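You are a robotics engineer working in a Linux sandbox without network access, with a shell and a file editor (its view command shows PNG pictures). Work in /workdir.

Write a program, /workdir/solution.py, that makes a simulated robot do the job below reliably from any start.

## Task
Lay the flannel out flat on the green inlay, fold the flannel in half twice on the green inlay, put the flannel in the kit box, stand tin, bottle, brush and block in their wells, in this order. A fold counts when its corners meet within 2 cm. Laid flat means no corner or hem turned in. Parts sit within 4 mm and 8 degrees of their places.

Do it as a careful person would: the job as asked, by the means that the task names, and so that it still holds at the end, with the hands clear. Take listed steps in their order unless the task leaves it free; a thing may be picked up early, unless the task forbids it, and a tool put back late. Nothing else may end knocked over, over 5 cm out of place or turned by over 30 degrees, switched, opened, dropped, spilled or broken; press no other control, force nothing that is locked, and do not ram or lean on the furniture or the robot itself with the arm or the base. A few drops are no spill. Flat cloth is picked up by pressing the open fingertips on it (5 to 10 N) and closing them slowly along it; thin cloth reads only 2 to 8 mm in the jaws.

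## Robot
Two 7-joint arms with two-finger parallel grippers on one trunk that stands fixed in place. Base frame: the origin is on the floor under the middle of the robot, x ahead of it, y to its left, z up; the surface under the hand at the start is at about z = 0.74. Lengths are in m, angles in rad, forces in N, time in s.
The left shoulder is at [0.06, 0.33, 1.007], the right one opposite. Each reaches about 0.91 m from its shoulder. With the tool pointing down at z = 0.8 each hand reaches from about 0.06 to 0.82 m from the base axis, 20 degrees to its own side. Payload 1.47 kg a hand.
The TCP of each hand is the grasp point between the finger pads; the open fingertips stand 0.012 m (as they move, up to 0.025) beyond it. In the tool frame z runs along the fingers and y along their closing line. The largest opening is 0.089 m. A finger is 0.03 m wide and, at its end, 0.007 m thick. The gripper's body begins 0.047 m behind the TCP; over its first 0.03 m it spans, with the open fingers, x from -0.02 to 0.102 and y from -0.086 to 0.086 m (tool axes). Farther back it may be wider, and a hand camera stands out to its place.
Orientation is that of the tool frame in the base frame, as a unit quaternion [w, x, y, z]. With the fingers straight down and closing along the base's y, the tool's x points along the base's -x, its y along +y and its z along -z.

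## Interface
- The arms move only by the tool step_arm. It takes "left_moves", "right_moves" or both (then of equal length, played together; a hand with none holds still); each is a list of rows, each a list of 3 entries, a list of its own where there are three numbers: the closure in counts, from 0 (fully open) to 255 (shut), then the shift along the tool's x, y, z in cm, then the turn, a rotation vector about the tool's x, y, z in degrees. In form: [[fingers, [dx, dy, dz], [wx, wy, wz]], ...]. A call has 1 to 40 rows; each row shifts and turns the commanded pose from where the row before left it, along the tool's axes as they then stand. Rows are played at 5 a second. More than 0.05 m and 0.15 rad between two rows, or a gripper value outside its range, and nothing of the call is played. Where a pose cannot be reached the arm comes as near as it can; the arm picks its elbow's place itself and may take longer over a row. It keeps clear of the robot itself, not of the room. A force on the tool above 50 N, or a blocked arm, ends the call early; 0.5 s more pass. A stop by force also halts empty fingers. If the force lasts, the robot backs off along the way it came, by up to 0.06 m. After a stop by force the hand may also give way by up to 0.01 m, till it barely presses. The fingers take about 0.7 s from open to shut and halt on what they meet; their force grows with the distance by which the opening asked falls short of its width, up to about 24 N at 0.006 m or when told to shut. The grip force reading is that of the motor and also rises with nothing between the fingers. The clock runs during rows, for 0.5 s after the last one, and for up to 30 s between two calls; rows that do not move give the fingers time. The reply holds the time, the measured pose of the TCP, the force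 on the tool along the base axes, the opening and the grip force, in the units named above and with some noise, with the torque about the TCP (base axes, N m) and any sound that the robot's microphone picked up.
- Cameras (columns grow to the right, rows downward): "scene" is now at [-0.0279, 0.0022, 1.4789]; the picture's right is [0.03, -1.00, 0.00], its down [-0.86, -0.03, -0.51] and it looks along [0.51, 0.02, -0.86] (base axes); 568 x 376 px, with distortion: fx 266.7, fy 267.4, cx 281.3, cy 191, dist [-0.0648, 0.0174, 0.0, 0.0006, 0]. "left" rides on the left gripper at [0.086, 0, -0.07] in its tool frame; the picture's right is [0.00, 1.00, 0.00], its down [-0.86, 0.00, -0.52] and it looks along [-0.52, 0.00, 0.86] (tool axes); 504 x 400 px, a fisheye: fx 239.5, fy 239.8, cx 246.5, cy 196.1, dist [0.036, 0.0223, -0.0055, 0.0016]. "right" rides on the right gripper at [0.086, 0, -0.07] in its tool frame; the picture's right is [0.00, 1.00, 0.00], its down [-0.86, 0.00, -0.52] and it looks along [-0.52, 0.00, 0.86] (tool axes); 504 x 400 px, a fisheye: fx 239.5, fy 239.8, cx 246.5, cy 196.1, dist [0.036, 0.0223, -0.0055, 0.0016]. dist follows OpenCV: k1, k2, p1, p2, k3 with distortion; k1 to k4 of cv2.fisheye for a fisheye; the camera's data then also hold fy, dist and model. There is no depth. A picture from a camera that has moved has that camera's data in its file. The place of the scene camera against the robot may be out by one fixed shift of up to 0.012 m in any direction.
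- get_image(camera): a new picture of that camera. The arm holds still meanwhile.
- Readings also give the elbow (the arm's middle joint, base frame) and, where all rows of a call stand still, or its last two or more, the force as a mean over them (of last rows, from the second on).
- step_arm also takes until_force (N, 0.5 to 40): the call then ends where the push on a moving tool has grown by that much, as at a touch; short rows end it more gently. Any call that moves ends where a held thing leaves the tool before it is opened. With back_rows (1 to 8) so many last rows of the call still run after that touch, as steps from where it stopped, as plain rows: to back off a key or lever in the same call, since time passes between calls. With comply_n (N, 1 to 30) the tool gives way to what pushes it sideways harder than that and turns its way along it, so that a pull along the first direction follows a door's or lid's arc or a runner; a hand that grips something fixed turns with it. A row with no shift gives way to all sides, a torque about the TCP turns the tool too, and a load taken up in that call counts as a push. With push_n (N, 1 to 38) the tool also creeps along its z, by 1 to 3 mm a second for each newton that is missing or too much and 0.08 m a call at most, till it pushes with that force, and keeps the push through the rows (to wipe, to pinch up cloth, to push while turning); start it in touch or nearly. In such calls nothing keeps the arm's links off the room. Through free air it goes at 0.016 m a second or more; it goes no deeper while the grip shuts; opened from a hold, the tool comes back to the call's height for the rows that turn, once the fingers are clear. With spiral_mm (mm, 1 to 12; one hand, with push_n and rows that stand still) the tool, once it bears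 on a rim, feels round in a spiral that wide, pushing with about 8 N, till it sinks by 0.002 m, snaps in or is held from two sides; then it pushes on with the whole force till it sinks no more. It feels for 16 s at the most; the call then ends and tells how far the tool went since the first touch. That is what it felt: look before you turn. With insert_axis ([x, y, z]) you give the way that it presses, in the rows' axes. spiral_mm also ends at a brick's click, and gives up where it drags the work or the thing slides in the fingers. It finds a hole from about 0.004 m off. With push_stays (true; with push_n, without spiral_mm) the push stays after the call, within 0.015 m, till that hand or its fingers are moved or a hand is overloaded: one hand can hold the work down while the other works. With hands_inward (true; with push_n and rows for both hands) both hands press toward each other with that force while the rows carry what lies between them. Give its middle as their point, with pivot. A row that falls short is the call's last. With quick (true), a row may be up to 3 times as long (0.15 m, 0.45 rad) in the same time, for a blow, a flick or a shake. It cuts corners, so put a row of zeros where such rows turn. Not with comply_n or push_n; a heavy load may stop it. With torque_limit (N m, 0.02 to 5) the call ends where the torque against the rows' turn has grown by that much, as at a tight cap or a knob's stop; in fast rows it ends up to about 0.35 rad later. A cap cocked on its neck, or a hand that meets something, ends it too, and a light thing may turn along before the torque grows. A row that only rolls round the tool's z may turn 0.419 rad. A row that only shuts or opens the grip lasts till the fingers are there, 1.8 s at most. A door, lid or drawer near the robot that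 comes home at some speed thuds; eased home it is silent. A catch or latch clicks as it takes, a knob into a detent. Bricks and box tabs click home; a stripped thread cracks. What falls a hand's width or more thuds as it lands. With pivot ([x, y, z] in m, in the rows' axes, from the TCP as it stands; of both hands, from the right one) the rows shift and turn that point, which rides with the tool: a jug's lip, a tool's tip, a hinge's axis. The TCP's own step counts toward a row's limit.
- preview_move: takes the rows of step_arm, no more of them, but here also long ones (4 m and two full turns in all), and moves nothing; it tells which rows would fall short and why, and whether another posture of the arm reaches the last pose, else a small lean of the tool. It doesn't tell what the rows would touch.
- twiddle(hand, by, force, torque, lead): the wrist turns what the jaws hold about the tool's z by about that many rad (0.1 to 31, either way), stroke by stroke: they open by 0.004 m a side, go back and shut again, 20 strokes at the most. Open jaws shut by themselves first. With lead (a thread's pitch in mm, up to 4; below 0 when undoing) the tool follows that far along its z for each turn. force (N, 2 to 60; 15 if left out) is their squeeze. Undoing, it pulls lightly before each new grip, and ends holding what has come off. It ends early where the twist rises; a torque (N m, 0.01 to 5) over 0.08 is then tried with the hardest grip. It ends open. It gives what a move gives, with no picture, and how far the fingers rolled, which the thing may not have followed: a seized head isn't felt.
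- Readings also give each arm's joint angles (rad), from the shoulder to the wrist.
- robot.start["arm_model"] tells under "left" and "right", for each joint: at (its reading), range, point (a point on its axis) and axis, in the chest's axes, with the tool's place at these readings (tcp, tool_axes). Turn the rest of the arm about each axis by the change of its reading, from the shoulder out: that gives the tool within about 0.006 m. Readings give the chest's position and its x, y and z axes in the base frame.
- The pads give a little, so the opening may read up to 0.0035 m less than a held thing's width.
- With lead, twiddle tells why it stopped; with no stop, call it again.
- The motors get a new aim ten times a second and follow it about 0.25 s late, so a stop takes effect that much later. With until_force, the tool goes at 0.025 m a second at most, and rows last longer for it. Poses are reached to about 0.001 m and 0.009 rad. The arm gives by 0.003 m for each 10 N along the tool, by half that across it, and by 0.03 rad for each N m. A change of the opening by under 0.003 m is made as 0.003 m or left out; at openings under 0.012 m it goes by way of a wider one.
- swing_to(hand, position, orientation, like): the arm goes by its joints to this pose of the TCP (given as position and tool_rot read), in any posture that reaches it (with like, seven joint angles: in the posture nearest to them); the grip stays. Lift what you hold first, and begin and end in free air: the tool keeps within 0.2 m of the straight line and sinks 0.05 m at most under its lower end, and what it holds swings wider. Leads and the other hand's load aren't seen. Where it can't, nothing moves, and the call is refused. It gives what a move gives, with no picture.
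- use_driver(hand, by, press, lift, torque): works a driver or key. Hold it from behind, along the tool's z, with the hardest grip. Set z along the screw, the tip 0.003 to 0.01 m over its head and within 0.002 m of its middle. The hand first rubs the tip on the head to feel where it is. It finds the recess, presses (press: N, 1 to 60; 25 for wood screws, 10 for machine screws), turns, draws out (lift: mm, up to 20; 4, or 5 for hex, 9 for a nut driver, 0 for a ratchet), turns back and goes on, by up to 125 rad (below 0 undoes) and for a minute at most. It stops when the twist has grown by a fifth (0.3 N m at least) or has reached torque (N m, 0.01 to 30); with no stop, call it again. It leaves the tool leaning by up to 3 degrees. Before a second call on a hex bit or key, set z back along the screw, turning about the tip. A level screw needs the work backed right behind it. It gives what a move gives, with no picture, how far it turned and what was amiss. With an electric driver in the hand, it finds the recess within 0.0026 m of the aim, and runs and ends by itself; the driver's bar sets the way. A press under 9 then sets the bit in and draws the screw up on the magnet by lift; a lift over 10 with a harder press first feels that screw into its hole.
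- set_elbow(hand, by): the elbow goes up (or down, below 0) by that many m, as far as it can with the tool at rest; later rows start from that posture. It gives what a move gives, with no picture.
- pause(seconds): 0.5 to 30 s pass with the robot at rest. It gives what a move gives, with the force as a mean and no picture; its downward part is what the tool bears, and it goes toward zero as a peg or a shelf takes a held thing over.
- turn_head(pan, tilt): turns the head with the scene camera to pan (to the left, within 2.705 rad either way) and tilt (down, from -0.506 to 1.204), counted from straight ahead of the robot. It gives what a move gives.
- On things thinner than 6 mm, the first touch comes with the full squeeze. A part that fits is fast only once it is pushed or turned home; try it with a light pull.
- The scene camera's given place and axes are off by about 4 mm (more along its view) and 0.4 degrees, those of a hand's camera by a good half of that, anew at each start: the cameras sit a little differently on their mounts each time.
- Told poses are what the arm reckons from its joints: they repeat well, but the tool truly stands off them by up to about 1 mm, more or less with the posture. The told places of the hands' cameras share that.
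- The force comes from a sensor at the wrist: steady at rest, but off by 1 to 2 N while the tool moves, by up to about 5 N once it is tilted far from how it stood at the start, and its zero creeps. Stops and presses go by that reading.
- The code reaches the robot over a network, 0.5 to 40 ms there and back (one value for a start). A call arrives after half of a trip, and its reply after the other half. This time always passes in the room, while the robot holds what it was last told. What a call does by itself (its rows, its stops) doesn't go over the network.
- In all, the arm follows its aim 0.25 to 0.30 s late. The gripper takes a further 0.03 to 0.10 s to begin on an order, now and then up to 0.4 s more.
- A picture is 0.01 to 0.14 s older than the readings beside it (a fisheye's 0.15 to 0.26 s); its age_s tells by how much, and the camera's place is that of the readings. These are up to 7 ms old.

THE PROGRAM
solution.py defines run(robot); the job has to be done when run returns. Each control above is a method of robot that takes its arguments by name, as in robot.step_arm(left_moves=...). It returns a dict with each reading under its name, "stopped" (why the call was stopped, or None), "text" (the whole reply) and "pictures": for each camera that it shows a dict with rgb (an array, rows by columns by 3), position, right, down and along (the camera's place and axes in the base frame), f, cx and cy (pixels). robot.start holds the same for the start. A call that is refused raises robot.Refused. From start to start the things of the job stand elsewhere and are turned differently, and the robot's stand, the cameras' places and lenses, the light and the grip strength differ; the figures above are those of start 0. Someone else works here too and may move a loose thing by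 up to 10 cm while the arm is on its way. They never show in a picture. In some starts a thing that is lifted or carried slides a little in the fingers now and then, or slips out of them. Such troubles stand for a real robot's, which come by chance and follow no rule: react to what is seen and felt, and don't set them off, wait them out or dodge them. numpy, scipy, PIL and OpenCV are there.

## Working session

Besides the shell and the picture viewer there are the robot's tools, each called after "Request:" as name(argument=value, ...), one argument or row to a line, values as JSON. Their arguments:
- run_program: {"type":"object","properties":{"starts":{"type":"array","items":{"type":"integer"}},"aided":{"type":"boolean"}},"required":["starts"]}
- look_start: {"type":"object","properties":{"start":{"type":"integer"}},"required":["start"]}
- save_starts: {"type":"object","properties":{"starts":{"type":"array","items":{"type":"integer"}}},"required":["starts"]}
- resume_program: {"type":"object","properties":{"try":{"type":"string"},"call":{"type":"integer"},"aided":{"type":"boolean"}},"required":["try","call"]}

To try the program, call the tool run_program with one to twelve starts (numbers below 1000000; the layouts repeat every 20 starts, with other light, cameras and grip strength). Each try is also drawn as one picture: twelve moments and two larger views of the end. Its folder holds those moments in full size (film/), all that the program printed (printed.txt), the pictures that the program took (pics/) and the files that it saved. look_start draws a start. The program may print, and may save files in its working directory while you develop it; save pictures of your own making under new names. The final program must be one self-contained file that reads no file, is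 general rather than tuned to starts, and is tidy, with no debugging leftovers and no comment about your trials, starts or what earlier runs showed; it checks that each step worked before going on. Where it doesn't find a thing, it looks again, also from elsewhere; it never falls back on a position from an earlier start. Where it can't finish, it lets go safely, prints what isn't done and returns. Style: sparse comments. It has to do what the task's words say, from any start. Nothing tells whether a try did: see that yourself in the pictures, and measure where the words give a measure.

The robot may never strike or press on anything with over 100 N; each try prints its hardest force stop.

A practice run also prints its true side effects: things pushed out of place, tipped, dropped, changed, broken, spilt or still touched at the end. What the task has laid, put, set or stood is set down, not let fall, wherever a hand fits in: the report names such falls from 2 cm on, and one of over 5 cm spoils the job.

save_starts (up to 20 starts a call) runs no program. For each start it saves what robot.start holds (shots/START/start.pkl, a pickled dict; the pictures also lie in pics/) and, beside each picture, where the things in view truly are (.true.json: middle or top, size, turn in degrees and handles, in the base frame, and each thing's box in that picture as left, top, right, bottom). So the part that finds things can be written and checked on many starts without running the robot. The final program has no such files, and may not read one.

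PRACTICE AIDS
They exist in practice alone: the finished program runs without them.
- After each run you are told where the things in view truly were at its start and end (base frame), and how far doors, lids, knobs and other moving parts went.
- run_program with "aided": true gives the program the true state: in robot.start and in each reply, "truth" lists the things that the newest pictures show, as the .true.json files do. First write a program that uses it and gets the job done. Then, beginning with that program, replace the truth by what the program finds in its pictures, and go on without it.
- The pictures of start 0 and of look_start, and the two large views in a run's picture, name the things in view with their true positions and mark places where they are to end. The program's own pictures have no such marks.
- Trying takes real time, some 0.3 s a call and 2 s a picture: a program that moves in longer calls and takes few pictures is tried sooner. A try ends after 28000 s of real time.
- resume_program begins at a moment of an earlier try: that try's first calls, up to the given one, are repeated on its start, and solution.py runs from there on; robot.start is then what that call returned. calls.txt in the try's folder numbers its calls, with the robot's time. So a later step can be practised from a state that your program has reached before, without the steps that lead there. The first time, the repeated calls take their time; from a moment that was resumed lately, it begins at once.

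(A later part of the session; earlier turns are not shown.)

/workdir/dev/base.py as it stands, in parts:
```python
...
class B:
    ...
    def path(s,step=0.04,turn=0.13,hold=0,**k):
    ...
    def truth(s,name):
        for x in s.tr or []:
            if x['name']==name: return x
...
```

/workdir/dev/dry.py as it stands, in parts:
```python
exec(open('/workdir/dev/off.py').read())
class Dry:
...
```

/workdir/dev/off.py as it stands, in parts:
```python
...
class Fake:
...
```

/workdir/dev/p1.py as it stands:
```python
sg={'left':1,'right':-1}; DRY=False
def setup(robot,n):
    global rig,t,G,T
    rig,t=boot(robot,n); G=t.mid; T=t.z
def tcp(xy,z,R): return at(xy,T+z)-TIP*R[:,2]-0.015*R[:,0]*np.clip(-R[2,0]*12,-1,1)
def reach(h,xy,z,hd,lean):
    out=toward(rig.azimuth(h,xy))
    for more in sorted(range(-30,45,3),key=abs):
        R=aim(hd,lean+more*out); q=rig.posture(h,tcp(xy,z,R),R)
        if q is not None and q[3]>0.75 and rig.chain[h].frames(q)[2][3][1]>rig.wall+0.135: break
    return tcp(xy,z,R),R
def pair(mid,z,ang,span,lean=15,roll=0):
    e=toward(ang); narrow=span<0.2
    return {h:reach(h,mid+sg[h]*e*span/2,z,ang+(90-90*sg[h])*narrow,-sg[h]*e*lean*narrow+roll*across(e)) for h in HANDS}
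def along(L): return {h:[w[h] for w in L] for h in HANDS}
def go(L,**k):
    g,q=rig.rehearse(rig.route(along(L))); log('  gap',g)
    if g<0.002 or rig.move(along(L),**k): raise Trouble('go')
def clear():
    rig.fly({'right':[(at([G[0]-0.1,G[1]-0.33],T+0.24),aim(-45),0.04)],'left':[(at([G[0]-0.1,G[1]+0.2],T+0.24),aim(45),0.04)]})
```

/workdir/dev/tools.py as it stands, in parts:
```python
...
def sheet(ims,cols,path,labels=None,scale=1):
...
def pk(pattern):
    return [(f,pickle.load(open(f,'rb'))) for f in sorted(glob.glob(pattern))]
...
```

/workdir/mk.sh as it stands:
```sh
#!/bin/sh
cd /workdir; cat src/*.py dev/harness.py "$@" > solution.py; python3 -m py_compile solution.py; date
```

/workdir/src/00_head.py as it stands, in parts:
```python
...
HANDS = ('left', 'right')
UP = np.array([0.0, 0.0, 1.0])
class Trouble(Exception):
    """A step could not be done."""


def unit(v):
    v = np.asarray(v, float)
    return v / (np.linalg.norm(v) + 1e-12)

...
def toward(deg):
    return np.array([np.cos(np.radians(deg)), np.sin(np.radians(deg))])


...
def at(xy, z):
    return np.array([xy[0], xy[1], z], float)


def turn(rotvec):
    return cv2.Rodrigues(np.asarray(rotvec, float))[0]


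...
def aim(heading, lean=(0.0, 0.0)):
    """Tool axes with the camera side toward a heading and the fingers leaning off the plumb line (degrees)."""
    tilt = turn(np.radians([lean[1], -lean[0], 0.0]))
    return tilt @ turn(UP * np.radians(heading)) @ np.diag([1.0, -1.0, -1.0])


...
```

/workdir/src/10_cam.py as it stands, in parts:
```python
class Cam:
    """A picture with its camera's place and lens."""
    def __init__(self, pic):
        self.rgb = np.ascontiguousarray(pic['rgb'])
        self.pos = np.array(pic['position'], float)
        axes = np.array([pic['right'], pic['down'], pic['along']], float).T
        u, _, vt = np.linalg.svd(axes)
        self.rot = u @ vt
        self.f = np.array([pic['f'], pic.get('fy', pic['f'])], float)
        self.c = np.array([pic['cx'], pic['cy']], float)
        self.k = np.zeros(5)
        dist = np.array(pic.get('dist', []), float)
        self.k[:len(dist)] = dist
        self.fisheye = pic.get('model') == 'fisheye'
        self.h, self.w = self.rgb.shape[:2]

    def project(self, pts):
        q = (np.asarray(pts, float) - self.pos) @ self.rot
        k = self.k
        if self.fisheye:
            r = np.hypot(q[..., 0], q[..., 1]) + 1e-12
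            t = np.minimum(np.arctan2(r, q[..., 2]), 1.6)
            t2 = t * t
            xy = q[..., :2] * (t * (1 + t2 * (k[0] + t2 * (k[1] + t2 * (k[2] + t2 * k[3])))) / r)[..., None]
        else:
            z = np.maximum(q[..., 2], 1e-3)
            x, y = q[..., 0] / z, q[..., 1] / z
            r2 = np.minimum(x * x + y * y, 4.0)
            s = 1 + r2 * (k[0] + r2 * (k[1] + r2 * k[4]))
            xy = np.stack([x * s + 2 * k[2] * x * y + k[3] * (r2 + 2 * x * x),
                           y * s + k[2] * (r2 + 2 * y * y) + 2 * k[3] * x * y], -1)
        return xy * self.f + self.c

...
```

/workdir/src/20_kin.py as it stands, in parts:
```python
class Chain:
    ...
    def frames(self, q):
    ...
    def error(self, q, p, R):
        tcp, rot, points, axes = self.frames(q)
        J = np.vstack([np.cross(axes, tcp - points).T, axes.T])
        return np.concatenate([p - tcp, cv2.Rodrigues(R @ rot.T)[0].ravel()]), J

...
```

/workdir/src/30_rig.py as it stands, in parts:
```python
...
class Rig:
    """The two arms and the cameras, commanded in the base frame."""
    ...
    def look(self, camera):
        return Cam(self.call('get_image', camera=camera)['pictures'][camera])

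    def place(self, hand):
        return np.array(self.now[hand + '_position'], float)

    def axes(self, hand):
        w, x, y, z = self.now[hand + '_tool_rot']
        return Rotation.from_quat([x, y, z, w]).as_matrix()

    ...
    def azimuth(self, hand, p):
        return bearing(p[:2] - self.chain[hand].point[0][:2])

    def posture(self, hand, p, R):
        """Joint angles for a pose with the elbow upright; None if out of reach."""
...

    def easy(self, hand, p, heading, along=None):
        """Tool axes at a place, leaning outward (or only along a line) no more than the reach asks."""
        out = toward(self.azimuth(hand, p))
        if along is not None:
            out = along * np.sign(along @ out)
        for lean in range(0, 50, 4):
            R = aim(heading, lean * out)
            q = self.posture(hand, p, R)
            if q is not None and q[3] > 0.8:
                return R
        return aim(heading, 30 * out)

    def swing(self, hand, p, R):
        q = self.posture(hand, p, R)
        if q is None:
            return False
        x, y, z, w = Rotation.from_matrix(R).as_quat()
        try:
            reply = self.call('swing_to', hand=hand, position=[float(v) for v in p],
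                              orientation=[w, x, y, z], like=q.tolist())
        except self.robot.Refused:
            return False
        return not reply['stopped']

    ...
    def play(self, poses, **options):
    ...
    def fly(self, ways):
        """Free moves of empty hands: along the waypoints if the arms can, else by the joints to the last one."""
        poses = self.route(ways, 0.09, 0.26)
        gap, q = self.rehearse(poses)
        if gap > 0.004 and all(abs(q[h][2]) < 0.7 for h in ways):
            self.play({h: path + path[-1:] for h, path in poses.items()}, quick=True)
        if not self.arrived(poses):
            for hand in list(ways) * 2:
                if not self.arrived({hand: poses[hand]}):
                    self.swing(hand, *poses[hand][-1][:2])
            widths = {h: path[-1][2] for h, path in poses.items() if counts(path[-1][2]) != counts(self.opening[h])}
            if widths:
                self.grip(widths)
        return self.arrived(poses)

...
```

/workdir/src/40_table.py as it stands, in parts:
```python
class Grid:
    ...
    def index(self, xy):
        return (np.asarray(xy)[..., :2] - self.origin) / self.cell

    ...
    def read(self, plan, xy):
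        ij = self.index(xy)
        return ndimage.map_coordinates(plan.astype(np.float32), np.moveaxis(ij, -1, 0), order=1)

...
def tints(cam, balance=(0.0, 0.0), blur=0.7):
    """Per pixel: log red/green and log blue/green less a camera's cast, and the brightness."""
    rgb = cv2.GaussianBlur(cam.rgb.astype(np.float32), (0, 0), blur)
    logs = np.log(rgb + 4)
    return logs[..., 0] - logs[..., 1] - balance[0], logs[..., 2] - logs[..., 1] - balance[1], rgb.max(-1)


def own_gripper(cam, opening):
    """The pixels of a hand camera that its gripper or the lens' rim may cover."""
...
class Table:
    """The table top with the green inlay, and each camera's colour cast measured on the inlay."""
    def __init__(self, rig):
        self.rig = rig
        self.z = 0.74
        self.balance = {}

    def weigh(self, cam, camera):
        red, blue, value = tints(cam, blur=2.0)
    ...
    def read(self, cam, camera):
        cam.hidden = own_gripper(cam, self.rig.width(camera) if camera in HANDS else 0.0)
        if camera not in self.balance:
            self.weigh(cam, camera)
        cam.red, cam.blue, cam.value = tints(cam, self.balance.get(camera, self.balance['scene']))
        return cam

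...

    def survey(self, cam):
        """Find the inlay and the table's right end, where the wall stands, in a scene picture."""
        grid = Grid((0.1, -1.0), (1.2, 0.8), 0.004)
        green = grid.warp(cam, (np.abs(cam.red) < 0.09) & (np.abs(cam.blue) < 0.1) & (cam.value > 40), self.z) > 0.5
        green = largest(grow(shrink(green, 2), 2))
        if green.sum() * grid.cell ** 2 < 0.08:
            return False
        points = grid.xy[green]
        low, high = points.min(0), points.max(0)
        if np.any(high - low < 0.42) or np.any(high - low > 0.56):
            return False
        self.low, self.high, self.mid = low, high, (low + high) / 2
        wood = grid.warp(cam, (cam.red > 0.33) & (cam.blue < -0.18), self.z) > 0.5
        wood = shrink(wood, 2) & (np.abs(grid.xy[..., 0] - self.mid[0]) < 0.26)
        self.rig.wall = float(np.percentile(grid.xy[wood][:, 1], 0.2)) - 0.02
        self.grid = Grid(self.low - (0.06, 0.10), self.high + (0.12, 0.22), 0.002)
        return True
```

View /tmp/a.png

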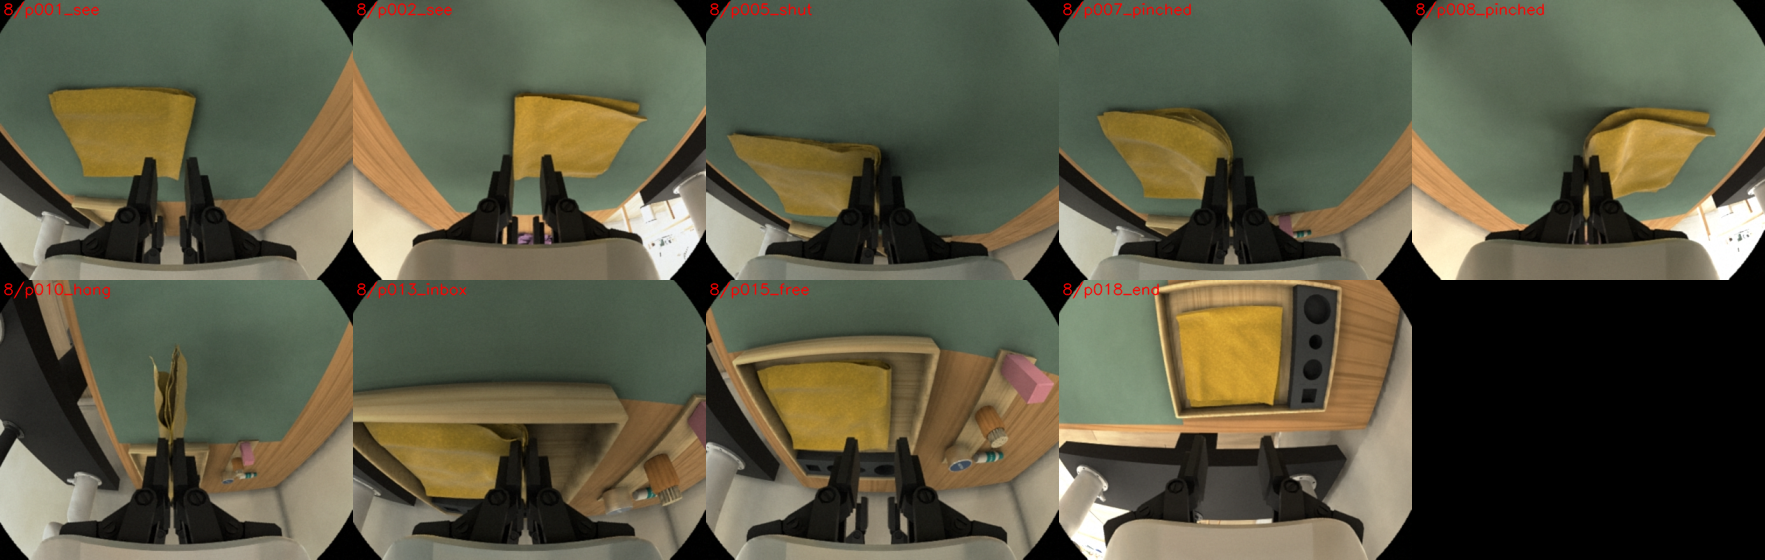

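```bash
cd /workdir
python3 - <<'E'
s=open('/workdir/src/30_rig.py').read()
a=s.index("    def easy("); b=s.index("    def swing(")
s=s[:a]+'''    def comfortable(self, hand, p, R):
        q = self.posture(hand, p, R)
        return q is not None and q[3] > 0.75 and self.chain[hand].frames(q)[2][3][1] > self.wall + 0.135

    def reach(self, hand, place, heading, lean=(0.0, 0.0), along=None):
        """The pose place(axes) with no more added lean (outward, or only along a line) than the arm needs."""
        out = toward(self.azimuth(hand, place(aim(heading, lean))))
        if along is not None:
            out = along * np.sign(along @ out)
        for more in sorted(range(-30, 46, 3), key=abs):
            R = aim(heading, lean + more * out)
            if self.comfortable(hand, place(R), R):
                return place(R), R
        raise Unreachable

'''+s[b:]
s=s.replace("""            self.play({h: path + path[-1:] for h, path in poses.items()}, quick=True)""","""            self.play({h: path + path[-1:] * 2 for h, path in poses.items()}, quick=True)""")
open('/workdir/src/30_rig.py','w').write(s)
s=open('/workdir/src/00_head.py').read()
s=s.replace('''    """A step could not be done."""
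''','''    """A step could not be done."""


class Unreachable(Trouble):
    """An arm can't take a pose."""
''')
open('/workdir/src/00_head.py','w').write(s)
s=open('/workdir/src/40_table.py').read()
s=s.replace('''    def survey(self, cam):''','''    def vantage(self, hand, xy, height, heading, lean=13.0):
        """The pose that puts a hand's camera at a height over a place."""
        eye = at(xy + 0.1 * height * toward(heading), self.z + height)
        return self.rig.reach(hand, lambda R: eye - R @ EYE, heading, lean * toward(heading))

    def parking(self, hand):
        side = SIDES[hand]
        p = at((max(self.mid[0] - 0.1, 0.4), self.mid[1] + side * 0.31), self.z + 0.25)
        return self.rig.reach(hand, lambda R: p, side * 30.0)

    def park(self, *hands):
        return self.rig.fly({h: [(*self.parking(h), 0.04)] for h in hands or HANDS})

    def view(self, hand, xy, height, heading, lean=13.0, opening=0.0887):
        """A picture of a place from a hand's camera, or None if the hand can't get there."""
        try:
            pose = self.vantage(hand, xy, height, heading, lean)
        except Unreachable:
            return None
        return self.look(hand) if self.rig.fly({hand: [(*pose, opening)]}) else None

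    def survey(self, cam):''')
open('/workdir/src/40_table.py','w').write(s)
s=open('/workdir/src/00_head.py').read()
s=s.replace("UP = np","SIDES = {'left': 1, 'right': -1}\nEYE = np.array([0.086, 0.0, -0.07])\nUP = np")
open('/workdir/src/00_head.py','w').write(s)
E
cat > dev/e16.py <<'E'
def run(robot):
    STATE['truth']=robot.start.get('truth'); rig=Rig(robot); t=Table(rig)
    t.survey(t.read(Cam(robot.start['pictures']['scene']),'scene')); G=t.mid
    log('park',t.park())
    for h in HANDS:
        s=SIDES[h]; corner=G+[-0.2,s*0.19]; az=rig.azimuth(h,corner)
        for xy,height,hd in [(G+[-0.05,s*0.06],0.42,0),(G+[-0.05,s*0.06],0.42,-90),(corner,0.23,az-140),(corner,0.23,az-50),(corner,0.23,az+45),(corner,0.23,az+135),(G+[-0.05,s*0.06],0.42,90)]:
            STATE['tag']='cal'+h
            if t.view(h,xy,height,hd) is None: log('NO VIEW',h,xy,height,hd)
        log('park',t.park(h))
    B=np.array(true('kit box')['centre'][:2]); I=G+[0.13,-0.36]
    for tag,xy,height,hd in [('wide',G+[0,-0.38],0.45,0),('box',B,0.3,0),('box',B,0.3,90),('box',B,0.3,-90),('items',I,0.3,0),('items',I+[-0.03,0],0.3,90),('items',I+[-0.03,0],0.3,-90),('items',I+[-0.12,0],0.25,170)]:
        STATE['tag']=tag
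        if t.view('right',xy,height,hd) is None: log('NO VIEW',tag,xy,height,hd)
E
cat > dev/dryrun.py <<'E'
import sys
exec(open('/workdir/dev/dry.py').read())
STATE={}
def log(*a):
    if any(isinstance(x,str) and x.isupper() for x in a) or any(x is False for x in a): print('  ',*a)
def snap(*a): pass
def corners(say=True): pass
def true(name,top=False): return truth(I)[name+(' top' if top else '')]
exec(open(sys.argv[1]).read())
for I in (map(int,sys.argv[2:]) if sys.argv[2:] else range(20)):
    r=Dry(I); run(r); print(I,'t',round(r.t),'gap',round(r.worst,3),'short',r.short,'swings',r.swings)
E
python3 dev/dryrun.py dev/e16.py
```

```text
0 t 60 gap 0.016 short 0 swings 4
1 t 62 gap 0.027 short 0 swings 5
2 t 60 gap 0.037 short 0 swings 4
3 t 64 gap 0.011 short 0 swings 5
4 t 63 gap 0.062 short 0 swings 6
5 t 63 gap 0.129 short 0 swings 5
6 t 63 gap 0.047 short 0 swings 4
7 t 63 gap 0.023 short 0 swings 6
8 t 65 gap 0.029 short 0 swings 6
9 t 62 gap 0.024 short 0 swings 3
10 t 63 gap 0.023 short 0 swings 6
11 t 62 gap 0.014 short 0 swings 5
12 t 60 gap 0.03 short 0 swings 4
13 t 62 gap 0.019 short 0 swings 5
14 t 61 gap 0.01 short 0 swings 2
15 t 62 gap 0.079 short 0 swings 5
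16 t 62 gap 0.035 short 0 swings 4
17 t 60 gap 0.025 short 0 swings 4
18 t 61 gap 0.009 short 0 swings 5
19 t 59 gap 0.023 short 0 swings 4
```

```bash
cd /workdir; sed -i 's/0.25,170/0.27,170/' dev/e16.py; ./mk.sh dev/e16.py
```

```text
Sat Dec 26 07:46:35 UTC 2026
```

Request:
run_program(
  starts=[0,1,2,3,4,5,6,7,8,9],
  aided=true,
)

```text
start 0: the program ran to its end; ended at 66 s after 47 calls; force stops 0; side effects: none; picture: runs/020_start0/film.png
truly, at the start (base frame, m): flannel middle [0.469, 0.105, 0.756], its own corners [[0.581, 0.131, 0.741], [0.478, 0.104, 0.74], [0.302, 0.063, 0.741], [0.522, 0.137, 0.749]], 26% lying open; green inlay top [0.47, 0.1, 0.74], turned -90.0 degrees; kit box top [0.343, -0.265, 0.746], turned -109.0 degrees; kit box middle [0.374, -0.276, 0.755], turned -109.0 degrees; polish tin middle [0.623, -0.325, 0.763], turned 105.0 degrees; cleaner bottle middle [0.623, -0.41, 0.751], turned -173.0 degrees; round brush middle [0.633, -0.209, 0.773], turned 112.0 degrees; buffing block middle [0.606, -0.16, 0.776], turned -126.0 degrees; small goods board middle [0.614, -0.243, 0.743], turned -82.0 degrees
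truly, at the end (base frame, m): flannel middle [0.469, 0.105, 0.756], its own corners [[0.581, 0.131, 0.741], [0.478, 0.104, 0.74], [0.302, 0.063, 0.741], [0.522, 0.137, 0.749]], 26% lying open; green inlay top [0.47, 0.1, 0.74], turned -90.0 degrees; kit box top [0.343, -0.265, 0.746], turned -109.0 degrees; kit box middle [0.374, -0.276, 0.755], turned -109.0 degrees; polish tin middle [0.623, -0.325, 0.763], turned 105.0 degrees; cleaner bottle middle [0.623, -0.41, 0.751], turned -173.0 degrees; round brush middle [0.633, -0.209, 0.773], turned 112.0 degrees; buffing block middle [0.606, -0.16, 0.776], turned -126.0 degrees; small goods board middle [0.614, -0.243, 0.743], turned -82.0 degrees; purple t-shirt middle [0.463, 0.68, 0.772], its own corners (two of the hem, then the upper outer ends) [[0.384, 0.675, 0.741], [0.456, 0.684, 0.741], [0.512, 0.581, 0.741], [0.408, 0.756, 0.741]], the middle of its top edge [0.547, 0.657, 0.745], 20% lying open

start 1: the program ran to its end; ended at 66 s after 47 calls; force stops 0; side effects: none; picture: runs/020_start1/film.png
truly, at the start (base frame, m): flannel middle [0.405, 0.153, 0.754], its own corners [[0.519, 0.179, 0.741], [0.415, 0.157, 0.741], [0.26, 0.087, 0.741], [0.404, 0.235, 0.741]], 26% lying open; green inlay top [0.47, 0.15, 0.74], turned -90.0 degrees; kit box top [0.419, -0.174, 0.746], turned 92.0 degrees; kit box middle [0.386, -0.175, 0.755], turned 92.0 degrees; polish tin middle [0.634, -0.228, 0.763], turned 42.0 degrees; cleaner bottle middle [0.584, -0.308, 0.782], turned 58.0 degrees; round brush middle [0.615, -0.119, 0.773], turned -27.0 degrees; buffing block middle [0.632, -0.071, 0.776], turned 8.0 degrees; small goods board middle [0.606, -0.189, 0.743], turned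 -88.0 degrees
truly, at the end (base frame, m): flannel middle [0.405, 0.153, 0.754], its own corners [[0.519, 0.179, 0.741], [0.415, 0.157, 0.741], [0.26, 0.087, 0.741], [0.404, 0.235, 0.741]], 26% lying open; green inlay top [0.47, 0.15, 0.74], turned -90.0 degrees; kit box top [0.419, -0.174, 0.746], turned 92.0 degrees; kit box middle [0.386, -0.175, 0.755], turned 92.0 degrees; polish tin middle [0.634, -0.228, 0.763], turned 42.0 degrees; cleaner bottle middle [0.584, -0.308, 0.782], turned 58.0 degrees; round brush middle [0.615, -0.119, 0.773], turned -27.0 degrees; buffing block middle [0.632, -0.071, 0.776], turned 8.0 degrees; small goods board middle [0.606, -0.189, 0.743], turned -88.0 degrees; purple t-shirt middle [0.463, 0.73, 0.772], its own corners (two of the hem, then the upper outer ends) [[0.384, 0.725, 0.741], [0.456, 0.734, 0.741], [0.512, 0.631, 0.741], [0.408, 0.806, 0.741]], the middle of its top edge [0.547, 0.707, 0.745], 20% lying open

start 2: the program ran to its end; ended at 66 s after 47 calls; force stops 0; side effects: none; picture: runs/020_start2/film.png
truly, at the start (base frame, m): flannel middle [0.479, -0.01, 0.754], its own corners [[0.618, -0.016, 0.742], [0.493, -0.021, 0.741], [0.353, -0.102, 0.741], [0.458, 0.07, 0.741]], 28% lying open; green inlay top [0.52, 0.05, 0.74], turned -90.0 degrees; kit box top [0.391, -0.314, 0.746], turned -89.0 degrees; kit box middle [0.424, -0.314, 0.755], turned -89.0 degrees; polish tin middle [0.621, -0.355, 0.763], turned -112.0 degrees; cleaner bottle middle [0.616, -0.471, 0.751], turned -3.0 degrees; round brush middle [0.646, -0.253, 0.773], turned -109.0 degrees; buffing block middle [0.586, -0.203, 0.767], turned 92.0 degrees; small goods board middle [0.64, -0.31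, 0.743], turned -90.0 degrees
truly, at the end (base frame, m): flannel middle [0.479, -0.01, 0.754], its own corners [[0.618, -0.016, 0.742], [0.493, -0.021, 0.741], [0.353, -0.102, 0.741], [0.458, 0.07, 0.741]], 28% lying open; green inlay top [0.52, 0.05, 0.74], turned -90.0 degrees; kit box top [0.391, -0.314, 0.746], turned -89.0 degrees; kit box middle [0.424, -0.314, 0.755], turned -89.0 degrees; polish tin middle [0.621, -0.355, 0.763], turned -112.0 degrees; cleaner bottle middle [0.616, -0.471, 0.751], turned -3.0 degrees; round brush middle [0.646, -0.253, 0.773], turned -109.0 degrees; buffing block middle [0.586, -0.203, 0.767], turned 92.0 degrees; small goods board middle [0.64, -0.31, 0.743], turned -90.0 degrees; purple t-shirt middle [0.513, 0.63, 0.772], its own corners (two of the hem, then the upper outer ends) [[0.434, 0.625, 0.741], [0.506, 0.634, 0.741], [0.562, 0.531, 0.741], [0.458, 0.706, 0.741]], the middle of its top edge [0.597, 0.607, 0.745], 20% lying open

start 3: the program ran to its end; ended at 71 s after 50 calls; force stops 0; side effects: none; picture: runs/020_start3/film.png
truly, at the start (base frame, m): flannel middle [0.432, 0.085, 0.758], its own corners [[0.535, 0.14, 0.748], [0.467, 0.081, 0.74], [0.329, -0.033, 0.741], [0.382, 0.193, 0.741]], 28% lying open; green inlay top [0.47, 0.15, 0.74], turned -90.0 degrees; kit box top [0.366, -0.334, 0.746], turned -25.0 degrees; kit box middle [0.38, -0.304, 0.755], turned -25.0 degrees; polish tin middle [0.608, -0.277, 0.763], turned -91.0 degrees; cleaner bottle middle [0.577, -0.347, 0.782], turned 173.0 degrees; round brush middle [0.608, -0.205, 0.773], turned -91.0 degrees; buffing block middle [0.597, -0.08, 0.77], turned -178.0 degrees; small goods board middle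 [0.608, -0.241, 0.743], turned -91.0 degrees
truly, at the end (base frame, m): flannel middle [0.432, 0.085, 0.758], its own corners [[0.535, 0.14, 0.748], [0.467, 0.081, 0.74], [0.329, -0.033, 0.741], [0.382, 0.193, 0.741]], 28% lying open; green inlay top [0.47, 0.15, 0.74], turned -90.0 degrees; kit box top [0.366, -0.334, 0.746], turned -25.0 degrees; kit box middle [0.38, -0.304, 0.755], turned -25.0 degrees; polish tin middle [0.608, -0.277, 0.763], turned -91.0 degrees; cleaner bottle middle [0.577, -0.347, 0.782], turned 173.0 degrees; round brush middle [0.608, -0.205, 0.773], turned -91.0 degrees; buffing block middle [0.597, -0.08, 0.77], turned -178.0 degrees; small goods board middle [0.608, -0.241, 0.743], turned -91.0 degrees; purple t-shirt middle [0.463, 0.73, 0.772], its own corners (two of the hem, then the upper outer ends) [[0.384, 0.725, 0.741], [0.456, 0.734, 0.741], [0.512, 0.631, 0.741], [0.408, 0.806, 0.741]], the middle of its top edge [0.547, 0.707, 0.745], 20% lying open

start 4: the program ran to its end; ended at 71 s after 49 calls; force stops 0; side effects: none; picture: runs/020_start4/film.png
truly, at the start (base frame, m): flannel middle [0.395, 0.075, 0.756], its own corners [[0.509, 0.09, 0.752], [0.406, 0.073, 0.74], [0.253, 0.061, 0.741], [0.433, 0.121, 0.747]], 27% lying open; green inlay top [0.47, 0.1, 0.74], turned -90.0 degrees; kit box top [0.363, -0.247, 0.746], turned 176.0 degrees; kit box middle [0.361, -0.28, 0.755], turned 176.0 degrees; polish tin middle [0.542, -0.3, 0.76], turned -94.0 degrees; cleaner bottle middle [0.544, -0.203, 0.776], turned 0.0 degrees; round brush middle [0.667, -0.386, 0.757], turned -93.0 degrees; buffing block middle [0.65, -0.088, 0.752], turned 164.0 degrees; small goods board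 middle [0.59, -0.26, 0.743], turned -90.0 degrees
truly, at the end (base frame, m): flannel middle [0.395, 0.075, 0.756], its own corners [[0.509, 0.09, 0.752], [0.406, 0.073, 0.74], [0.253, 0.061, 0.741], [0.433, 0.121, 0.747]], 27% lying open; green inlay top [0.47, 0.1, 0.74], turned -90.0 degrees; kit box top [0.363, -0.247, 0.746], turned 176.0 degrees; kit box middle [0.361, -0.28, 0.755], turned 176.0 degrees; polish tin middle [0.542, -0.3, 0.76], turned -94.0 degrees; cleaner bottle middle [0.544, -0.203, 0.776], turned 0.0 degrees; round brush middle [0.667, -0.386, 0.757], turned -93.0 degrees; buffing block middle [0.65, -0.088, 0.752], turned 164.0 degrees; small goods board middle [0.59, -0.26, 0.743], turned -90.0 degrees; purple t-shirt middle [0.463, 0.68, 0.772], its own corners (two of the hem, then the upper outer ends) [[0.384, 0.675, 0.741], [0.456, 0.684, 0.741], [0.512, 0.581, 0.741], [0.408, 0.756, 0.741]], the middle of its top edge [0.547, 0.657, 0.745], 20% lying open

start 5: the program ran to its end; ended at 66 s after 48 calls; force stops 0; side effects: none; picture: runs/020_start5/film.png
truly, at the start (base frame, m): flannel middle [0.578, -0.015, 0.757], its own corners [[0.679, 0.05, 0.741], [0.576, 0.007, 0.741], [0.438, -0.137, 0.741], [0.609, 0.041, 0.742]], 30% lying open; green inlay top [0.57, 0.05, 0.74], turned -90.0 degrees; kit box top [0.436, -0.372, 0.746], turned -89.0 degrees; kit box middle [0.469, -0.371, 0.755], turned -89.0 degrees; polish tin middle [0.704, -0.337, 0.763], turned 31.0 degrees; cleaner bottle middle [0.629, -0.424, 0.766], turned 43.0 degrees; round brush middle [0.716, -0.267, 0.773], turned 93.0 degrees; buffing block middle [0.612, -0.218, 0.752], turned -102.0 degrees; small goods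 board middle [0.696, -0.318, 0.743], turned -93.0 degrees
truly, at the end (base frame, m): flannel middle [0.578, -0.015, 0.757], its own corners [[0.679, 0.05, 0.741], [0.576, 0.007, 0.741], [0.438, -0.137, 0.741], [0.609, 0.041, 0.742]], 30% lying open; green inlay top [0.57, 0.05, 0.74], turned -90.0 degrees; kit box top [0.436, -0.372, 0.746], turned -89.0 degrees; kit box middle [0.469, -0.371, 0.755], turned -89.0 degrees; polish tin middle [0.704, -0.337, 0.763], turned 31.0 degrees; cleaner bottle middle [0.629, -0.424, 0.766], turned 43.0 degrees; round brush middle [0.716, -0.267, 0.773], turned 93.0 degrees; buffing block middle [0.612, -0.218, 0.752], turned -102.0 degrees; small goods board middle [0.696, -0.318, 0.743], turned -93.0 degrees; purple t-shirt middle [0.563, 0.629, 0.772], its own corners (two of the hem, then the upper outer ends) [[0.484, 0.625, 0.741], [0.556, 0.633, 0.741], [0.612, 0.531, 0.741], [0.508, 0.706, 0.741]], the middle of its top edge [0.647, 0.607, 0.745], 20% lying open

start 6: the program ran to its end; ended at 69 s after 49 calls; force stops 0; side effects: none; picture: runs/020_start6/film.png
truly, at the start (base frame, m): flannel middle [0.563, 0.195, 0.757], its own corners [[0.664, 0.249, 0.741], [0.554, 0.23, 0.741], [0.406, 0.108, 0.741], [0.604, 0.249, 0.762]], 29% lying open; green inlay top [0.62, 0.2, 0.74], turned -90.0 degrees; kit box top [0.543, -0.209, 0.746], turned 5.0 degrees; kit box middle [0.54, -0.176, 0.755], turned 5.0 degrees; polish tin middle [0.721, -0.193, 0.763], turned -84.0 degrees; cleaner bottle middle [0.751, -0.273, 0.782], turned -163.0 degrees; round brush middle [0.74, -0.13, 0.773], turned 84.0 degrees; buffing block middle [0.731, -0.077, 0.776], turned -7.0 degrees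; small goods board middle [0.717, -0.158, 0.743], turned -84.0 degrees
truly, at the end (base frame, m): flannel middle [0.563, 0.195, 0.757], its own corners [[0.664, 0.249, 0.741], [0.554, 0.23, 0.741], [0.406, 0.108, 0.741], [0.604, 0.249, 0.762]], 29% lying open; green inlay top [0.62, 0.2, 0.74], turned -90.0 degrees; kit box top [0.543, -0.209, 0.746], turned 5.0 degrees; kit box middle [0.54, -0.176, 0.755], turned 5.0 degrees; polish tin middle [0.721, -0.193, 0.763], turned -84.0 degrees; cleaner bottle middle [0.751, -0.273, 0.782], turned -163.0 degrees; round brush middle [0.74, -0.13, 0.773], turned 84.0 degrees; buffing block middle [0.731, -0.077, 0.776], turned -7.0 degrees; small goods board middle [0.717, -0.158, 0.743], turned -84.0 degrees; purple t-shirt middle [0.613, 0.78, 0.772], its own corners (two of the hem, then the upper outer ends) [[0.534, 0.775, 0.741], [0.606, 0.784, 0.741], [0.662, 0.681, 0.741], [0.558, 0.856, 0.741]], the middle of its top edge [0.697, 0.757, 0.745], 20% lying open

start 7: the program ran to its end; ended at 66 s after 47 calls; force stops 0; side effects: none; picture: runs/020_start7/film.png
truly, at the start (base frame, m): flannel middle [0.433, 0.14, 0.756], its own corners [[0.543, 0.164, 0.741], [0.435, 0.138, 0.741], [0.283, 0.102, 0.741], [0.439, 0.207, 0.741]], 25% lying open; green inlay top [0.47, 0.15, 0.74], turned -90.0 degrees; kit box top [0.402, -0.146, 0.746], turned 175.0 degrees; kit box middle [0.4, -0.179, 0.755], turned 175.0 degrees; polish tin middle [0.594, -0.255, 0.763], turned -42.0 degrees; cleaner bottle middle [0.598, -0.379, 0.751], turned -172.0 degrees; round brush middle [0.594, -0.171, 0.773], turned -83.0 degrees; buffing block middle [0.576, -0.051, 0.752], turned 109.0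 degrees; small goods board middle [0.598, -0.207, 0.743], turned -83.0 degrees
truly, at the end (base frame, m): flannel middle [0.433, 0.14, 0.756], its own corners [[0.543, 0.164, 0.741], [0.435, 0.138, 0.741], [0.283, 0.102, 0.741], [0.439, 0.207, 0.741]], 25% lying open; green inlay top [0.47, 0.15, 0.74], turned -90.0 degrees; kit box top [0.402, -0.146, 0.746], turned 175.0 degrees; kit box middle [0.4, -0.179, 0.755], turned 175.0 degrees; polish tin middle [0.594, -0.255, 0.763], turned -42.0 degrees; cleaner bottle middle [0.598, -0.379, 0.751], turned -172.0 degrees; round brush middle [0.594, -0.171, 0.773], turned -83.0 degrees; buffing block middle [0.576, -0.051, 0.752], turned 109.0 degrees; small goods board middle [0.598, -0.207, 0.743], turned -83.0 degrees; purple t-shirt middle [0.463, 0.73, 0.772], its own corners (two of the hem, then the upper outer ends) [[0.384, 0.725, 0.741], [0.456, 0.734, 0.741], [0.512, 0.631, 0.741], [0.408, 0.806, 0.741]], the middle of its top edge [0.547, 0.707, 0.745], 20% lying open

start 8: the program ran to its end; ended at 72 s after 50 calls; force stops 0; side effects: none; picture: runs/020_start8/film.png
truly, at the start (base frame, m): flannel middle [0.505, 0.189, 0.755], its own corners [[0.61, 0.185, 0.741], [0.507, 0.177, 0.741], [0.357, 0.114, 0.741], [0.549, 0.271, 0.741]], 30% lying open; green inlay top [0.52, 0.2, 0.74], turned -90.0 degrees; kit box top [0.423, -0.146, 0.746], turned -177.0 degrees; kit box middle [0.425, -0.179, 0.755], turned -177.0 degrees; polish tin middle [0.626, -0.235, 0.763], turned 130.0 degrees; cleaner bottle middle [0.721, -0.258, 0.751], turned -88.0 degrees; round brush middle [0.633, -0.134, 0.773], turned -20.0 degrees; buffing block middle [0.63, -0.048, 0.776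], turned 11.0 degrees; small goods board middle [0.644, -0.16, 0.743], turned -88.0 degrees
truly, at the end (base frame, m): flannel middle [0.505, 0.189, 0.755], its own corners [[0.61, 0.185, 0.741], [0.507, 0.177, 0.741], [0.357, 0.114, 0.741], [0.549, 0.271, 0.741]], 30% lying open; green inlay top [0.52, 0.2, 0.74], turned -90.0 degrees; kit box top [0.423, -0.146, 0.746], turned -177.0 degrees; kit box middle [0.425, -0.179, 0.755], turned -177.0 degrees; polish tin middle [0.626, -0.235, 0.763], turned 130.0 degrees; cleaner bottle middle [0.721, -0.258, 0.751], turned -88.0 degrees; round brush middle [0.633, -0.134, 0.773], turned -20.0 degrees; buffing block middle [0.63, -0.048, 0.776], turned 11.0 degrees; small goods board middle [0.644, -0.16, 0.743], turned -88.0 degrees; purple t-shirt middle [0.513, 0.78, 0.772], its own corners (two of the hem, then the upper outer ends) [[0.434, 0.775, 0.741], [0.506, 0.784, 0.741], [0.562, 0.681, 0.741], [0.458, 0.856, 0.741]], the middle of its top edge [0.597, 0.757, 0.745], 20% lying open

start 9: the program ran to its end; ended at 64 s after 48 calls; force stops 0; side effects: none; picture: runs/020_start9/film.png
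truly, at the start (base frame, m): flannel middle [0.455, 0.167, 0.756], its own corners [[0.557, 0.209, 0.741], [0.467, 0.186, 0.741], [0.318, 0.086, 0.741], [0.462, 0.243, 0.741]], 29% lying open; green inlay top [0.52, 0.2, 0.74], turned -90.0 degrees; kit box top [0.442, -0.126, 0.746], turned -167.0 degrees; kit box middle [0.449, -0.158, 0.755], turned -167.0 degrees; polish tin middle [0.657, -0.292, 0.762], turned 2.0 degrees; cleaner bottle middle [0.714, -0.059, 0.751], turned 91.0 degrees; round brush middle [0.669, -0.108, 0.773], turned -78.0 degrees; buffing block middle [0.64, -0.06, 0.776], turned -90.0 degrees; small goods board middle [0.64, -0.16, 0.743], turned -90.0 degrees
truly, at the end (base frame, m): flannel middle [0.455, 0.167, 0.756], its own corners [[0.557, 0.209, 0.741], [0.467, 0.186, 0.741], [0.318, 0.086, 0.741], [0.462, 0.243, 0.741]], 29% lying open; green inlay top [0.52, 0.2, 0.74], turned -90.0 degrees; kit box top [0.442, -0.126, 0.746], turned -167.0 degrees; kit box middle [0.449, -0.158, 0.755], turned -167.0 degrees; polish tin middle [0.657, -0.292, 0.762], turned 2.0 degrees; cleaner bottle middle [0.714, -0.059, 0.751], turned 91.0 degrees; round brush middle [0.669, -0.108, 0.773], turned -78.0 degrees; buffing block middle [0.64, -0.06, 0.776], turned -90.0 degrees; small goods board middle [0.64, -0.16, 0.743], turned -90.0 degrees; purple t-shirt middle [0.513, 0.78, 0.772], its own corners (two of the hem, then the upper outer ends) [[0.434, 0.775, 0.741], [0.506, 0.784, 0.741], [0.562, 0.681, 0.741], [0.458, 0.856, 0.741]], the middle of its top edge [0.597, 0.757, 0.745], 20% lying open
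```

```bash
cd /workdir; python3 - <<'E'
s=open('/workdir/src/10_cam.py').read()
s=s.replace('''    def project(self, pts):''','''    def mounted(self, error):
        """Move the camera by its mount's error: a shift and a turn in the camera's own axes."""
        self.pos = self.told[0] + self.told[1] @ error[:3]
        self.rot = self.told[1] @ turn(error[3:])
        return self

    def sample(self, image, pts, fill=0.0):
        px = self.project(pts)
        return ndimage.map_coordinates(image.astype(np.float32), [px[..., 1], px[..., 0]], order=1, cval=fill)

    def project(self, pts):''')
s=s.replace("        self.rot = u @ vt\n","        self.rot = u @ vt\n        self.told = (self.pos, self.rot)\n")
open('/workdir/src/10_cam.py','w').write(s)
s=open('/workdir/src/40_table.py').read()
s=s.replace("        self.balance = {}\n","        self.balance = {}\n        self.mount = {}\n")
s=s.replace("""        cam.hidden = own_gripper(""","""        cam.mounted(self.mount.get(camera, np.zeros(6)))
        cam.hidden = own_gripper(""")
s=s.rstrip('\n')+'''

    def border(self, cam):
        """Pixels on the inlay's border, and the side that each lies on: near, right, far, left."""
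        offsets = np.arange(-0.02, 0.0201, 0.0005)
        rgb = (cam.rgb / 255.0) ** 2.2
        warmth = rgb[..., 0] - rgb[..., 1] * np.exp(2.2 * cam.cast[0])
        pixels, sides = [], []
        for side in range(4):
            axis, out = side % 2, np.eye(3)[side % 2] * (1 if side > 1 else -1)
            run = np.arange(self.low[1 - axis] + 0.02, self.high[1 - axis] - 0.02, 0.006)
            spots = np.full((len(run), 3), self.z)
            spots[:, axis], spots[:, 1 - axis] = (self.high if side > 1 else self.low)[axis], run
            lines = spots[:, None] + offsets[:, None] * out
            red, warm = cam.sample(cam.red, lines), cam.sample(warmth, lines)
            hidden = cam.sample(cam.hidden, lines, 1.0).max(1) > 0
            for line, tint, level in zip(lines[~hidden], red[~hidden], warm[~hidden]):
                i = int(np.argmax(tint > 0.22))
                if 14 <= i < len(offsets) - 16 and np.abs(tint[i - 14:i - 8]).max() < 0.1 and tint[i + 8:i + 16].min() > 0.34:
                    low, high = level[i - 12:i - 8].mean(), level[i + 8:i + 12].mean()
                    share = np.clip((level[i - 8:i + 9] - low) / (high - low), -0.1, 1.1)
                    pixels.append(cam.project(line[i + 8] - out * 0.0005 * (share.sum() - 0.5)))
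                    sides.append(side)
        return np.reshape(pixels, (-1, 2)), np.array(sides, int)

    def fit_mount(self, hand, cams):
        """The mount error under which the inlay's border comes out as one rectangle in all pictures."""
        seen = [(cam, *self.border(cam)) for cam in cams]
        seen = [(cam, cam.rays(px) @ cam.rot, sides) for cam, px, sides in seen if len(sides) > 10]
        if len(seen) < 4:
            return
        scale = np.r_[[0.002] * 3, [0.004] * 3]

        def misfit(v):
            parts = [v[:6]]
            for cam, rays, sides in seen:
                cam.mounted(v[:6] * scale)
                d = rays @ cam.rot.T
                distance = (self.z - cam.pos[2]) / d[:, 2]
                xy = ((cam.pos + d * distance[:, None])[:, :2] - self.mid) @ turn(UP * v[10])[:2, :2]
                off = xy[np.arange(len(sides)), sides % 2] - v[6:10][sides]
                parts.append(off * -d[:, 2] / (0.002 * distance + 0.0004))
            return np.concatenate(parts)

        guess = np.r_[np.zeros(6), self.low - self.mid, self.high - self.mid, 0.0]
        self.fit = optimize.least_squares(misfit, guess, loss='soft_l1')
        self.mount[hand] = self.fit.x[:6] * scale


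'''
s=s.replace("""        cam.red, cam.blue, cam.value = tints(cam, self.balance.get(camera, self.balance['scene']))""","""        cam.cast = self.balance.get(camera, self.balance['scene'])
        cam.red, cam.blue, cam.value = tints(cam, cam.cast)""")
open('/workdir/src/40_table.py','w').write(s)
E
cat >> dev/off.py <<'E'
def replay(run):
    "table with calibration from a survey run, and a reader of its pictures"
    n=int(run.split('start')[-1])%20; f=Fake(n); rig=Rig(f); t=Table(rig); t.survey(t.read(Cam(f.start['pictures']['scene']),'scene'))
    def rd(d):
        rig.now=d['last']; return t.read(Cam(d['pic']),d['cam'])
    t.fits={}
    for h in HANDS:
        cams=[rd(d) for f,d in pk(run+'/p*_cal%s.pkl'%h)]
        if cams: t.fit_mount(h,cams); t.fits[h]=t.fit
    return t,rd
E
cat > /tmp/c.py <<'E'
exec(open('/workdir/dev/off.py').read())
np.set_printoptions(precision=1,suppress=True,linewidth=200)
for n in range(10):
    t,rd=replay('/workdir/runs/020_start%d'%n); G=np.array(truth(n)['green inlay']['top'][:2])
    for h in HANDS:
        f=t.fits[h]; v=f.x; sd=np.sqrt(np.diag(np.linalg.inv(f.jac.T@f.jac)))
        print(n,h[0],'mm',t.mount[h][:3]*1000,'mrad',t.mount[h][3:]*1000,'sides',1000*(v[6:10]+np.r_[t.mid,t.mid]-np.r_[G-[.24,.25],G+[.24,.25]]),'yaw %.1f'%(v[10]*1000),'rms %.2f'%np.std(f.fun),len(f.fun),'sd',sd[:6]*[2,2,2,4,4,4])
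E
python3 /tmp/c.py; python3 -c "
exec(open('/workdir/dev/off.py').read())
L=pk('/workdir/runs/020_start5/p*.pkl')[7:]; sheet([d['pic']['rgb'][...,::-1] for f,d in L],5,'/tmp/a.png',[f[-14:] for f,d in L],0.78)"
```

```text
0 l mm [-1.1  0.5 -7. ] mrad [ 0.3  0.5 -5. ] sides [0.4 0.8 0.5 0.3] yaw 2.8 rms 0.25 899 sd [0.2 0.2 0.4 0.5 0.4 0.8]
0 r mm [ 0.2  0.3 -0.7] mrad [-3.8  0.5 -4.5] sides [-0.1  0.8  1.3  2.1] yaw 1.8 rms 0.23 847 sd [0.2 0.2 0.5 0.5 0.5 0.9]Traceback (most recent call last):
  File "/tmp/c.py", line 6, in <module>
    f=t.fits[h]; v=f.x; sd=np.sqrt(np.diag(np.linalg.inv(f.jac.T@f.jac)))
                                           ~~~~~~~~~~~~~^^^^^^^^^^^^^^^
    ainv = _umath_linalg.inv(a, signature=signature)
    raise LinAlgError("Singular matrix")
numpy.linalg.LinAlgError: Singular matrix
```

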